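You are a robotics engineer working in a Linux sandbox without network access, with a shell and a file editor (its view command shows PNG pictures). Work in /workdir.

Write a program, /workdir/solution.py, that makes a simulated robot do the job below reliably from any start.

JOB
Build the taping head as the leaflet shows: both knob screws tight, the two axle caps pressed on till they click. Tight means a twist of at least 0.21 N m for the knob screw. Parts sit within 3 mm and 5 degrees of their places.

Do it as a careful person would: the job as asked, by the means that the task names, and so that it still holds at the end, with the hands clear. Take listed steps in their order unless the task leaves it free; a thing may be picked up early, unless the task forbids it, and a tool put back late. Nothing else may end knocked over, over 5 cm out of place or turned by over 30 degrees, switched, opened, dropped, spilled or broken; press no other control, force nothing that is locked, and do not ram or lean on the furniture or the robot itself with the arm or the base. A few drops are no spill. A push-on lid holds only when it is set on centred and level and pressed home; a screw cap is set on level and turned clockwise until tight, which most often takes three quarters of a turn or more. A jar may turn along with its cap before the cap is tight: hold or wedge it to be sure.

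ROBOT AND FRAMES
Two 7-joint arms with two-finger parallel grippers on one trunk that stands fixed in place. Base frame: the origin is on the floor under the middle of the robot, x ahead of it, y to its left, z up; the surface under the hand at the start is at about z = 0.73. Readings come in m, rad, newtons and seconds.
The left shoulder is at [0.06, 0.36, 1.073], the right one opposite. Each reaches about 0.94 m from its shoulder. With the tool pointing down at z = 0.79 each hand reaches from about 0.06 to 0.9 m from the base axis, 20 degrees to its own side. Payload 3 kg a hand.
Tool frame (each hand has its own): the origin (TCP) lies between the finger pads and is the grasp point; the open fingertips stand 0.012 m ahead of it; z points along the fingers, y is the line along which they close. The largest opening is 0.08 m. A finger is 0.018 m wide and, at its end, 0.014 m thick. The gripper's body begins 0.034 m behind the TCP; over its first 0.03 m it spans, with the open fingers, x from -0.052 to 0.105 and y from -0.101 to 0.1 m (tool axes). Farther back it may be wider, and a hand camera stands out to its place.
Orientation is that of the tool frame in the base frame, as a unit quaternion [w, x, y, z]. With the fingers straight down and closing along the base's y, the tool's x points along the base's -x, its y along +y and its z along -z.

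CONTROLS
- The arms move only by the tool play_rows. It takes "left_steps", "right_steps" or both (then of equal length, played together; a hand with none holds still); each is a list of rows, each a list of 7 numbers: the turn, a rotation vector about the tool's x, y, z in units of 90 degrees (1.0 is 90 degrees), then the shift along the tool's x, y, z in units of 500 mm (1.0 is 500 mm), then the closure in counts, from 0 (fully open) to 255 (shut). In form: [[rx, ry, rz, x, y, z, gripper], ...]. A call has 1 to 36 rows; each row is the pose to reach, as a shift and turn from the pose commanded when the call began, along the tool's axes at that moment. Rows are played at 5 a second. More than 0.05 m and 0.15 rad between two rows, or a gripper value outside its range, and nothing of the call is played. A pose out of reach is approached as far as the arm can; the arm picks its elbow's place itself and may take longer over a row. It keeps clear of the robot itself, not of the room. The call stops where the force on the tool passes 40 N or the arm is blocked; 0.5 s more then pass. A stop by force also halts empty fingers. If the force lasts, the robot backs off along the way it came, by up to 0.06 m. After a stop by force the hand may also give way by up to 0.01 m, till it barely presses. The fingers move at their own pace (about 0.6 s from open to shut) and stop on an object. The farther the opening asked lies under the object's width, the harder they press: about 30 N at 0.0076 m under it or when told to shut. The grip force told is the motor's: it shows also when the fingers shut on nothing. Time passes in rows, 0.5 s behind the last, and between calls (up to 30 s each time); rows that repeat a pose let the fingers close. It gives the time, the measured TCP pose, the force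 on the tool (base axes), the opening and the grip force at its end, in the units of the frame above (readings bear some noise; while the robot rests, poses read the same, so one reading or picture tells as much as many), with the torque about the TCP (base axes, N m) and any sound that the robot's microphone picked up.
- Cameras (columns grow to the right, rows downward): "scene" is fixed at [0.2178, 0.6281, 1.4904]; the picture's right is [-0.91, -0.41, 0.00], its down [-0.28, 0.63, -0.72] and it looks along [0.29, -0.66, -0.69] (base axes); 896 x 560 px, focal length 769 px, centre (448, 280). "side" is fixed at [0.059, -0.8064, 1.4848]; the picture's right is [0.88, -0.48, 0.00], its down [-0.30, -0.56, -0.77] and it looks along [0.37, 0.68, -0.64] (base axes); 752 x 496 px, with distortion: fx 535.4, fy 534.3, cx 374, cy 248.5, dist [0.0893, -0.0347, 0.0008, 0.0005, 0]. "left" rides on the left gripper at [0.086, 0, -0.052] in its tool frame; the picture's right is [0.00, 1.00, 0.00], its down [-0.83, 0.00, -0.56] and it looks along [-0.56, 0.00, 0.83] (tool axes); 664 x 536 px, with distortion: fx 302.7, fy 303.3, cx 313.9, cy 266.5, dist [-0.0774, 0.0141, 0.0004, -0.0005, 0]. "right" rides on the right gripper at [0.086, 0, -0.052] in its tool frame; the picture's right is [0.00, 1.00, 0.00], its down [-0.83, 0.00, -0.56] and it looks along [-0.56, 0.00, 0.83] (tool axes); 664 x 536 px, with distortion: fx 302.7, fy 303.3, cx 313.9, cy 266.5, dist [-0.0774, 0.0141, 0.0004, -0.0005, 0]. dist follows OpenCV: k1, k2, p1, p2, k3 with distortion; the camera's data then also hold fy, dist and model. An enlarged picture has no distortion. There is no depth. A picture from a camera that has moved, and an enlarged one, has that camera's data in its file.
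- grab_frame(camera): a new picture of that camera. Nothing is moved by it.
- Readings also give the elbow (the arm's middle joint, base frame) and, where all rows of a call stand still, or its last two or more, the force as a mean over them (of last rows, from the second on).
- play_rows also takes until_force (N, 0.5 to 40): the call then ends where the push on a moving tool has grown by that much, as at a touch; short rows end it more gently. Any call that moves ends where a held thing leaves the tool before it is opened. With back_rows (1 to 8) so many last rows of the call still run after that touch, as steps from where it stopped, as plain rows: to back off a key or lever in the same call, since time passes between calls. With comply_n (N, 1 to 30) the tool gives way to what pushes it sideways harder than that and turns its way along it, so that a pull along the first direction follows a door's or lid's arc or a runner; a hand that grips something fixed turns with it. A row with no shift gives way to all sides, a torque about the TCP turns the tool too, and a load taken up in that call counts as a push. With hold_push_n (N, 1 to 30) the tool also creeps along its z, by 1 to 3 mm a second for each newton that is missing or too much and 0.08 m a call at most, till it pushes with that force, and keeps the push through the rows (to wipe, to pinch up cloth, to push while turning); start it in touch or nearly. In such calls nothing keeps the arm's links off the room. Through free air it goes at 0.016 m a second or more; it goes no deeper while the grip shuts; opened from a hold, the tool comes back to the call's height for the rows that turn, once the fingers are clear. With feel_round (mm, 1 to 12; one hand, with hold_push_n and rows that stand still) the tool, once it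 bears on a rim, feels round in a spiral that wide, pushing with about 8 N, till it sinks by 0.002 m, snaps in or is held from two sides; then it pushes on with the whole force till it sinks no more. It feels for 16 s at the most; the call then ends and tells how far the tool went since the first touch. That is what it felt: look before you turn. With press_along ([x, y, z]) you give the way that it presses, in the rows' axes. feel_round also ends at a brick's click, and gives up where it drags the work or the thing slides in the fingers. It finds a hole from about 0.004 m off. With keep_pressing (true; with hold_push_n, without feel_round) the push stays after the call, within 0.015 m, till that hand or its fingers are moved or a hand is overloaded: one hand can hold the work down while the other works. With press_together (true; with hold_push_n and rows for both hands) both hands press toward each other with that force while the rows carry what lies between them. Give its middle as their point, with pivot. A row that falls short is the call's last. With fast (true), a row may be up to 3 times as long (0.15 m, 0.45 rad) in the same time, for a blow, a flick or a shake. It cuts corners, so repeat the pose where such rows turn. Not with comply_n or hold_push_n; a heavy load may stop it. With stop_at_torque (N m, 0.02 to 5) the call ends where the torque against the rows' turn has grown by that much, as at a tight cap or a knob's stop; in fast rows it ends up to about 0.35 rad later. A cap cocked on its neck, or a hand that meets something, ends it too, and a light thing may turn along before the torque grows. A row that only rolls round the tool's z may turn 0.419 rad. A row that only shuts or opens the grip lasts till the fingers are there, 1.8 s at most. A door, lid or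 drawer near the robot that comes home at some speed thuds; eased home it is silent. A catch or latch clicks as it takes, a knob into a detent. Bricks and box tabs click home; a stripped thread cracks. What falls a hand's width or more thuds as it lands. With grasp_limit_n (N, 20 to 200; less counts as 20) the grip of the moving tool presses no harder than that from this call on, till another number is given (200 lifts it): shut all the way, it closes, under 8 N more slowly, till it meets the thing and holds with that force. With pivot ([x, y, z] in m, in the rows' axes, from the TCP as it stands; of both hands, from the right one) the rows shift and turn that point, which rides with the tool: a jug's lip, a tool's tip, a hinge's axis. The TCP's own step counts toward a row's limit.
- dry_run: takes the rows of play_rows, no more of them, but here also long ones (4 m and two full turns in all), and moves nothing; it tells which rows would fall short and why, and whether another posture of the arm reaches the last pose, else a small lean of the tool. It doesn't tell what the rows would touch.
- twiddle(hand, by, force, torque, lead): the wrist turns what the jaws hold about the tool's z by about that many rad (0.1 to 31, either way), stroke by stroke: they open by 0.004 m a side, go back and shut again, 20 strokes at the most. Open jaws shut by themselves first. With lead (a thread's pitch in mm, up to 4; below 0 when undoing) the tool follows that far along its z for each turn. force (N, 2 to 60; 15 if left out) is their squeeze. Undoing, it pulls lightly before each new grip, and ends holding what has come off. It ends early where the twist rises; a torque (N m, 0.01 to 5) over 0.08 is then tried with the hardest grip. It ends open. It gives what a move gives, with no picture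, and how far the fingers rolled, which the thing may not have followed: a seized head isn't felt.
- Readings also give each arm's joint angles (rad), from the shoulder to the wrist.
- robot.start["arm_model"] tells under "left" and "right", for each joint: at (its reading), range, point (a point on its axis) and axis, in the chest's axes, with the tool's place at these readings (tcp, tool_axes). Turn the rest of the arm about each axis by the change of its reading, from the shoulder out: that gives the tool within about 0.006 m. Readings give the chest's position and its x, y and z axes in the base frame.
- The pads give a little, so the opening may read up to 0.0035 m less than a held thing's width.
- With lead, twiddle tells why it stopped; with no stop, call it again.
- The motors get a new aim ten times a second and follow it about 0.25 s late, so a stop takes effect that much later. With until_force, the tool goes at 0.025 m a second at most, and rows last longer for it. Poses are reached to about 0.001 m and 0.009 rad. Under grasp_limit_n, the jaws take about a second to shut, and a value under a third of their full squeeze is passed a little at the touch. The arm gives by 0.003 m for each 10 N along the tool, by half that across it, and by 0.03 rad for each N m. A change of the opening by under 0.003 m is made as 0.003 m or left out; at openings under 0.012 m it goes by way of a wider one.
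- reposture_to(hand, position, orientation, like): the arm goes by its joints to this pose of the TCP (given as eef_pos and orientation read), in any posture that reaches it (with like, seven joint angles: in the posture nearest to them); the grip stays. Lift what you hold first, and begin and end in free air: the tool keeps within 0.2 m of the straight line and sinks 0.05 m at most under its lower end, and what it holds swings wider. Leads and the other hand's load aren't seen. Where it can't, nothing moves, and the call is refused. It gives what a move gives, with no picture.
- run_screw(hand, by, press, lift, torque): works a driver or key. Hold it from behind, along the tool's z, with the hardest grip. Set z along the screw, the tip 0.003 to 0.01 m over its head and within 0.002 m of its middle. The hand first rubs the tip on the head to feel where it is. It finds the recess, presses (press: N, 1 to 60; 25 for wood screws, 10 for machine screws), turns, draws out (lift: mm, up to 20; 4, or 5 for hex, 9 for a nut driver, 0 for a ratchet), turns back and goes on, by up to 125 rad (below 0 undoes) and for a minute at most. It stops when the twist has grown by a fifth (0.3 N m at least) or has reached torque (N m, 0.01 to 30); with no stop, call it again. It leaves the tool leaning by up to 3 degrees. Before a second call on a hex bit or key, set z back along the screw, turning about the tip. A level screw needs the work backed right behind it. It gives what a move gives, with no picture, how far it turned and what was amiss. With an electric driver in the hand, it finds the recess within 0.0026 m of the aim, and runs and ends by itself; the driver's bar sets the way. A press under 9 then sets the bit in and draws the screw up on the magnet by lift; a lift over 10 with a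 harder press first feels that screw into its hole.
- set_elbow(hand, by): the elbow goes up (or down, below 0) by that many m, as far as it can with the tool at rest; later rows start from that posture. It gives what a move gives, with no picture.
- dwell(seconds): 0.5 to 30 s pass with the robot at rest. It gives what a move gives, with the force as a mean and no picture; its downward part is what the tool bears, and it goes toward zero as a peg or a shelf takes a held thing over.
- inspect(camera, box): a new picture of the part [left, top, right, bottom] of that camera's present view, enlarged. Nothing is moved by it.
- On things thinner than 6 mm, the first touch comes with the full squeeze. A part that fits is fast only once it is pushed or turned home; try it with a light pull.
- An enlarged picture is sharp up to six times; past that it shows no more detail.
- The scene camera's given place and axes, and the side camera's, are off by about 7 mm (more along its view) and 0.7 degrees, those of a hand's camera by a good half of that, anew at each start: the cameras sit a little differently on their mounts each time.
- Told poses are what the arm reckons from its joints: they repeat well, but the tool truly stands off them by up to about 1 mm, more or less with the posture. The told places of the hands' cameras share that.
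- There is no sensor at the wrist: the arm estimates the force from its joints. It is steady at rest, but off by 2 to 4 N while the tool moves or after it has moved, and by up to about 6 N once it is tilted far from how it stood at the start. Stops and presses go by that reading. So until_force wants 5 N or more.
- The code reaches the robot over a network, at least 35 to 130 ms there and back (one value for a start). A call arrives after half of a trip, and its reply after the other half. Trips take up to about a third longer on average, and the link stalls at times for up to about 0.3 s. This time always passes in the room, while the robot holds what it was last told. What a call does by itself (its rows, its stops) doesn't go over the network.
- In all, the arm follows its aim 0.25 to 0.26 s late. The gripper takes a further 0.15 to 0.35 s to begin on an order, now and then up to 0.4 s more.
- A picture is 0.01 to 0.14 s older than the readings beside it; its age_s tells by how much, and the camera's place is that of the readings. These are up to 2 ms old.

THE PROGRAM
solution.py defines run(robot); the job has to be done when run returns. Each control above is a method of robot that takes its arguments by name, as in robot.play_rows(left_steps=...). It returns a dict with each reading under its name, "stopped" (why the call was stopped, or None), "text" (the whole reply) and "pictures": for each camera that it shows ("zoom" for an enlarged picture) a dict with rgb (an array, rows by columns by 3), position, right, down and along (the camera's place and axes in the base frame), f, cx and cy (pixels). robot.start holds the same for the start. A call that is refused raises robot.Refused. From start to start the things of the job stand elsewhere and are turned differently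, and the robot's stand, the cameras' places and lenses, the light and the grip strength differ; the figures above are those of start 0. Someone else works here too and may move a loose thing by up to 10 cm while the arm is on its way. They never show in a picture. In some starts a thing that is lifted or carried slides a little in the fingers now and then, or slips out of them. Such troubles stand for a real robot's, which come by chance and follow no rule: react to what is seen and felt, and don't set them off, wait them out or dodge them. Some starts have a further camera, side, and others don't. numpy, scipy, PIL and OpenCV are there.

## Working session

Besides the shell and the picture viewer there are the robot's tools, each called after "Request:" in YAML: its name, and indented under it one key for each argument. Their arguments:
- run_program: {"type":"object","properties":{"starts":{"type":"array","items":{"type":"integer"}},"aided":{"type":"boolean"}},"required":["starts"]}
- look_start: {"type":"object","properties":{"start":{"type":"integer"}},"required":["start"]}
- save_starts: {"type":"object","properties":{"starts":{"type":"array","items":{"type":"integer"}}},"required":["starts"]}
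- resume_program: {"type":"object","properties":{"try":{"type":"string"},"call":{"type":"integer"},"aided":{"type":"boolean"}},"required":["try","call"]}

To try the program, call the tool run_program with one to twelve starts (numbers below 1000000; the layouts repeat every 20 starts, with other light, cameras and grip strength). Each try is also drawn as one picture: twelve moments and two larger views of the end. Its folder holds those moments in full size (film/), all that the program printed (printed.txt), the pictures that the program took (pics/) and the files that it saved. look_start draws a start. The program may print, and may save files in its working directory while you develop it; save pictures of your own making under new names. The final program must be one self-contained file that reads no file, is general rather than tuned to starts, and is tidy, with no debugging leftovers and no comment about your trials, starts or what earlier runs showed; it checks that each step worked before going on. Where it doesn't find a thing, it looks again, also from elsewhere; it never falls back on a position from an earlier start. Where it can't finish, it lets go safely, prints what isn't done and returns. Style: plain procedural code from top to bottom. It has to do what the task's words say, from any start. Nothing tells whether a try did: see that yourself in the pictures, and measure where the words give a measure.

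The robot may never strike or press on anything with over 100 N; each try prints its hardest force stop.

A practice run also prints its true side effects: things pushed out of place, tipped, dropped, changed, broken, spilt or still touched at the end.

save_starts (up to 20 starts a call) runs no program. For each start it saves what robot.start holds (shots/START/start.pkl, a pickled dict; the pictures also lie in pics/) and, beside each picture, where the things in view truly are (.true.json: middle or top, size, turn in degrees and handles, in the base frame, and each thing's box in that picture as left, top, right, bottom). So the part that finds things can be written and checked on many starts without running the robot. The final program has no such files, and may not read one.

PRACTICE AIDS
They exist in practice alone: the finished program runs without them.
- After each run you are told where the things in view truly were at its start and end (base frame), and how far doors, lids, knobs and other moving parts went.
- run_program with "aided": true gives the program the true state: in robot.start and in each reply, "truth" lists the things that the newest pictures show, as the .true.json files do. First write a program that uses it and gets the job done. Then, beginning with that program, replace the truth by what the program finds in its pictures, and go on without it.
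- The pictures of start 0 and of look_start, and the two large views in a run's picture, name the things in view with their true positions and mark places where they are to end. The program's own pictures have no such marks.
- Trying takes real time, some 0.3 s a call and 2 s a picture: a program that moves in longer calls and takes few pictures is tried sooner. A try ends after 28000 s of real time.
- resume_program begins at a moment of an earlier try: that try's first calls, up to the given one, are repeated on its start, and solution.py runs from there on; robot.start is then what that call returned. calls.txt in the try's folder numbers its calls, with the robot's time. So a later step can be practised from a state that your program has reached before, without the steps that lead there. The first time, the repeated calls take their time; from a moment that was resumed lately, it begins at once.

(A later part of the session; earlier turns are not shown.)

View /workdir/runs/065_start350/film.png

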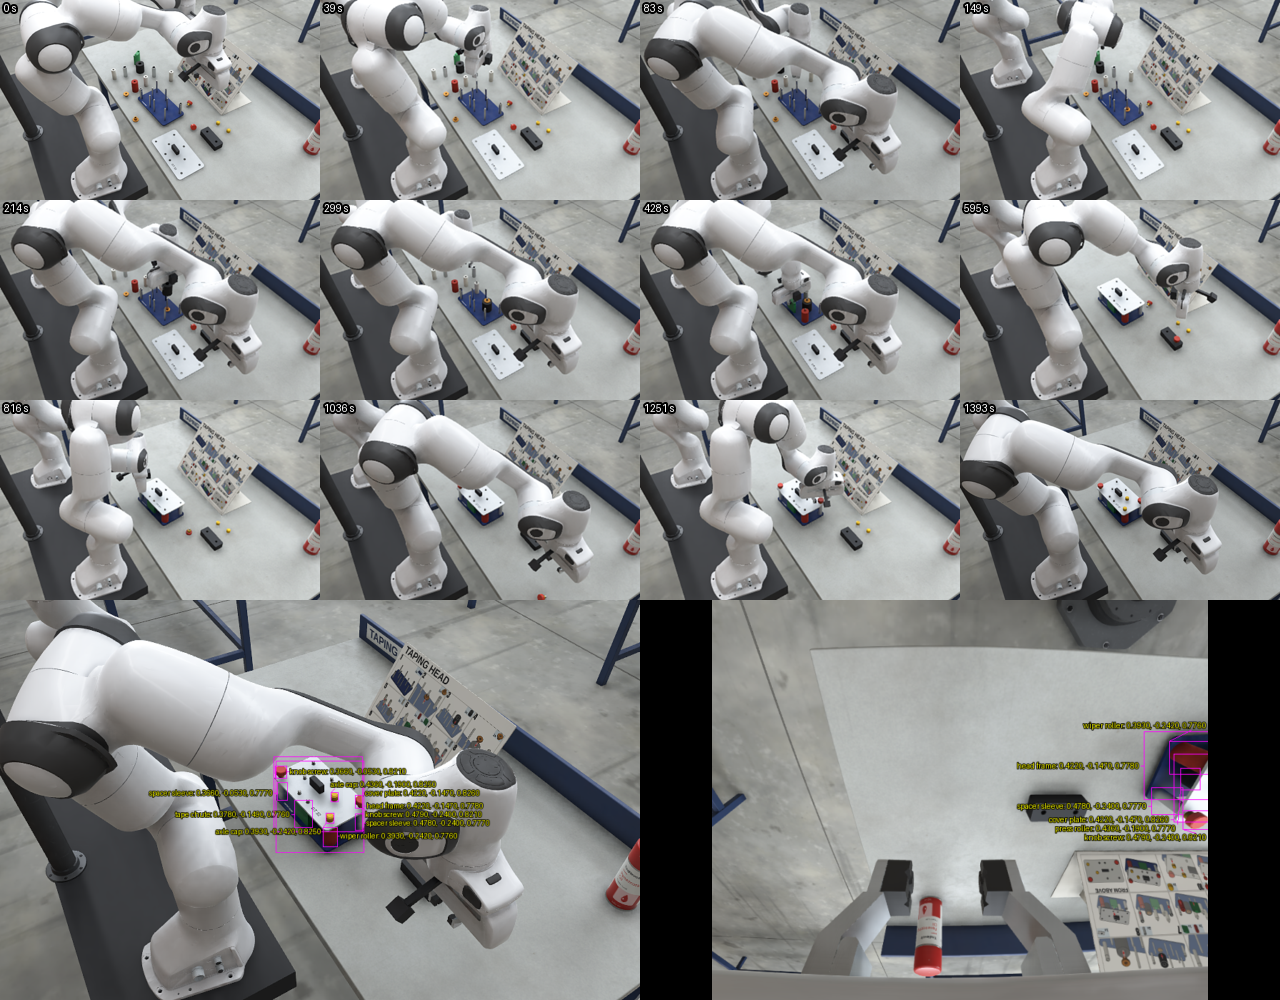

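```bash
cd /workdir && sed -n 906,924p solution.py; sed -n 1745,1775p solution.py; grep -nE "dwell|twiddle" runs/065_start350/calls.txt | tr '\n' ';'; echo; grep -il "force" runs/065_start350/calls.txt runs/065_start328/calls.txt
```

```text
def play(robot, hand, poses, rest=0, **options):
    """Moves the hand through the poses, until it is stopped or falls short. Gives the last reply."""
    calls, first = [[]], ARMS[hand]["tool"]
    for T in [T for A, B in zip([first] + poses, poses) for T in between(A, B, 0.045)]:
        if len(calls[-1]) == 32 or norm(untwist(inv(first) @ T)[3:]) > 2.4:
            first = calls[-1][-1]
            calls.append([])
        calls[-1].append(T)
    calls[-1] += [calls[-1][-1]] * rest
    for call in calls:
        reply = read_arms(robot.play_rows(**{hand + "_steps": rows_for(hand, call)}, **options))
        if reply["stopped"] or off_by(hand, call[-1]) > 0.007:
            break
    if "left the tool" in (reply["stopped"] or ""):
        read_arms(robot.dwell(seconds=1))  # the jaws are still closing on nothing
    if is_blocked(reply) or (fell_short(reply) and off_by(hand, poses[-1]) > 0.003):
        note_miss(hand, poses[-1])
    return reply



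def turn_in(robot, hand, angle, torques):
    """Turns the screw by the angle, once for each torque, keeping the jaws well down on the knob.

    Tells whether the twist came up.
    """
    arm = ARMS[hand]
    for torque in torques:
        why = read_arms(robot.twiddle(hand=hand, by=angle, torque=torque, lead=PITCH))["stopped"] or ""
        if not holds(hand):
            break
        crept_up = arm["tool"][2, 3] - head()["T"][2, 3] - KNOB_LEVEL
        slipped = re.search(r"about ([0-9.]+) N m", why)
        if crept_up > 0.004:
            set_jaws(robot, hand, arm["opening"])
            feel(robot, hand, raised(arm["tool"], 0.002 - crept_up))
        elif "torque asked for" in why or (slipped and float(slipped[1]) >= LEAST_TORQUE):
            return True
    return False


def tighten(robot, hand):
    """Turns the screw in until the twist comes up, and then tries it again. Tells whether it is tight."""
    turn_in(robot, hand, 12, [TORQUE] * 6)
    return turn_in(robot, hand, 2, [TORQUE] * 3 + [LEAST_TORQUE] * 3)


def click_on(robot, hand):
    """Presses on the cap, from 4 mm over where it is to go."""
    feel(robot, hand, raised(ARMS[hand]["tool"], -0.014), 28)
108:108 160.0 s dwell;453:453 616.4 s dwell;529:529 773.1 s twiddle;532:532 816.3 s twiddle;533:533 860.1 s twiddle;534:534 870.6 s twiddle;535:535 902.8 s twiddle;536:536 926.9 s twiddle;537:537 947.6 s twiddle;538:538 970.4 s twiddle;556:556 997.2 s dwell;639:639 1151.8 s twiddle;642:642 1204.7 s twiddle;643:643 1250.9 s twiddle;644:644 1260.2 s twiddle;645:645 1284.4 s twiddle;646:646 1302.5 s twiddle;647:647 1321.6 s twiddle;
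```

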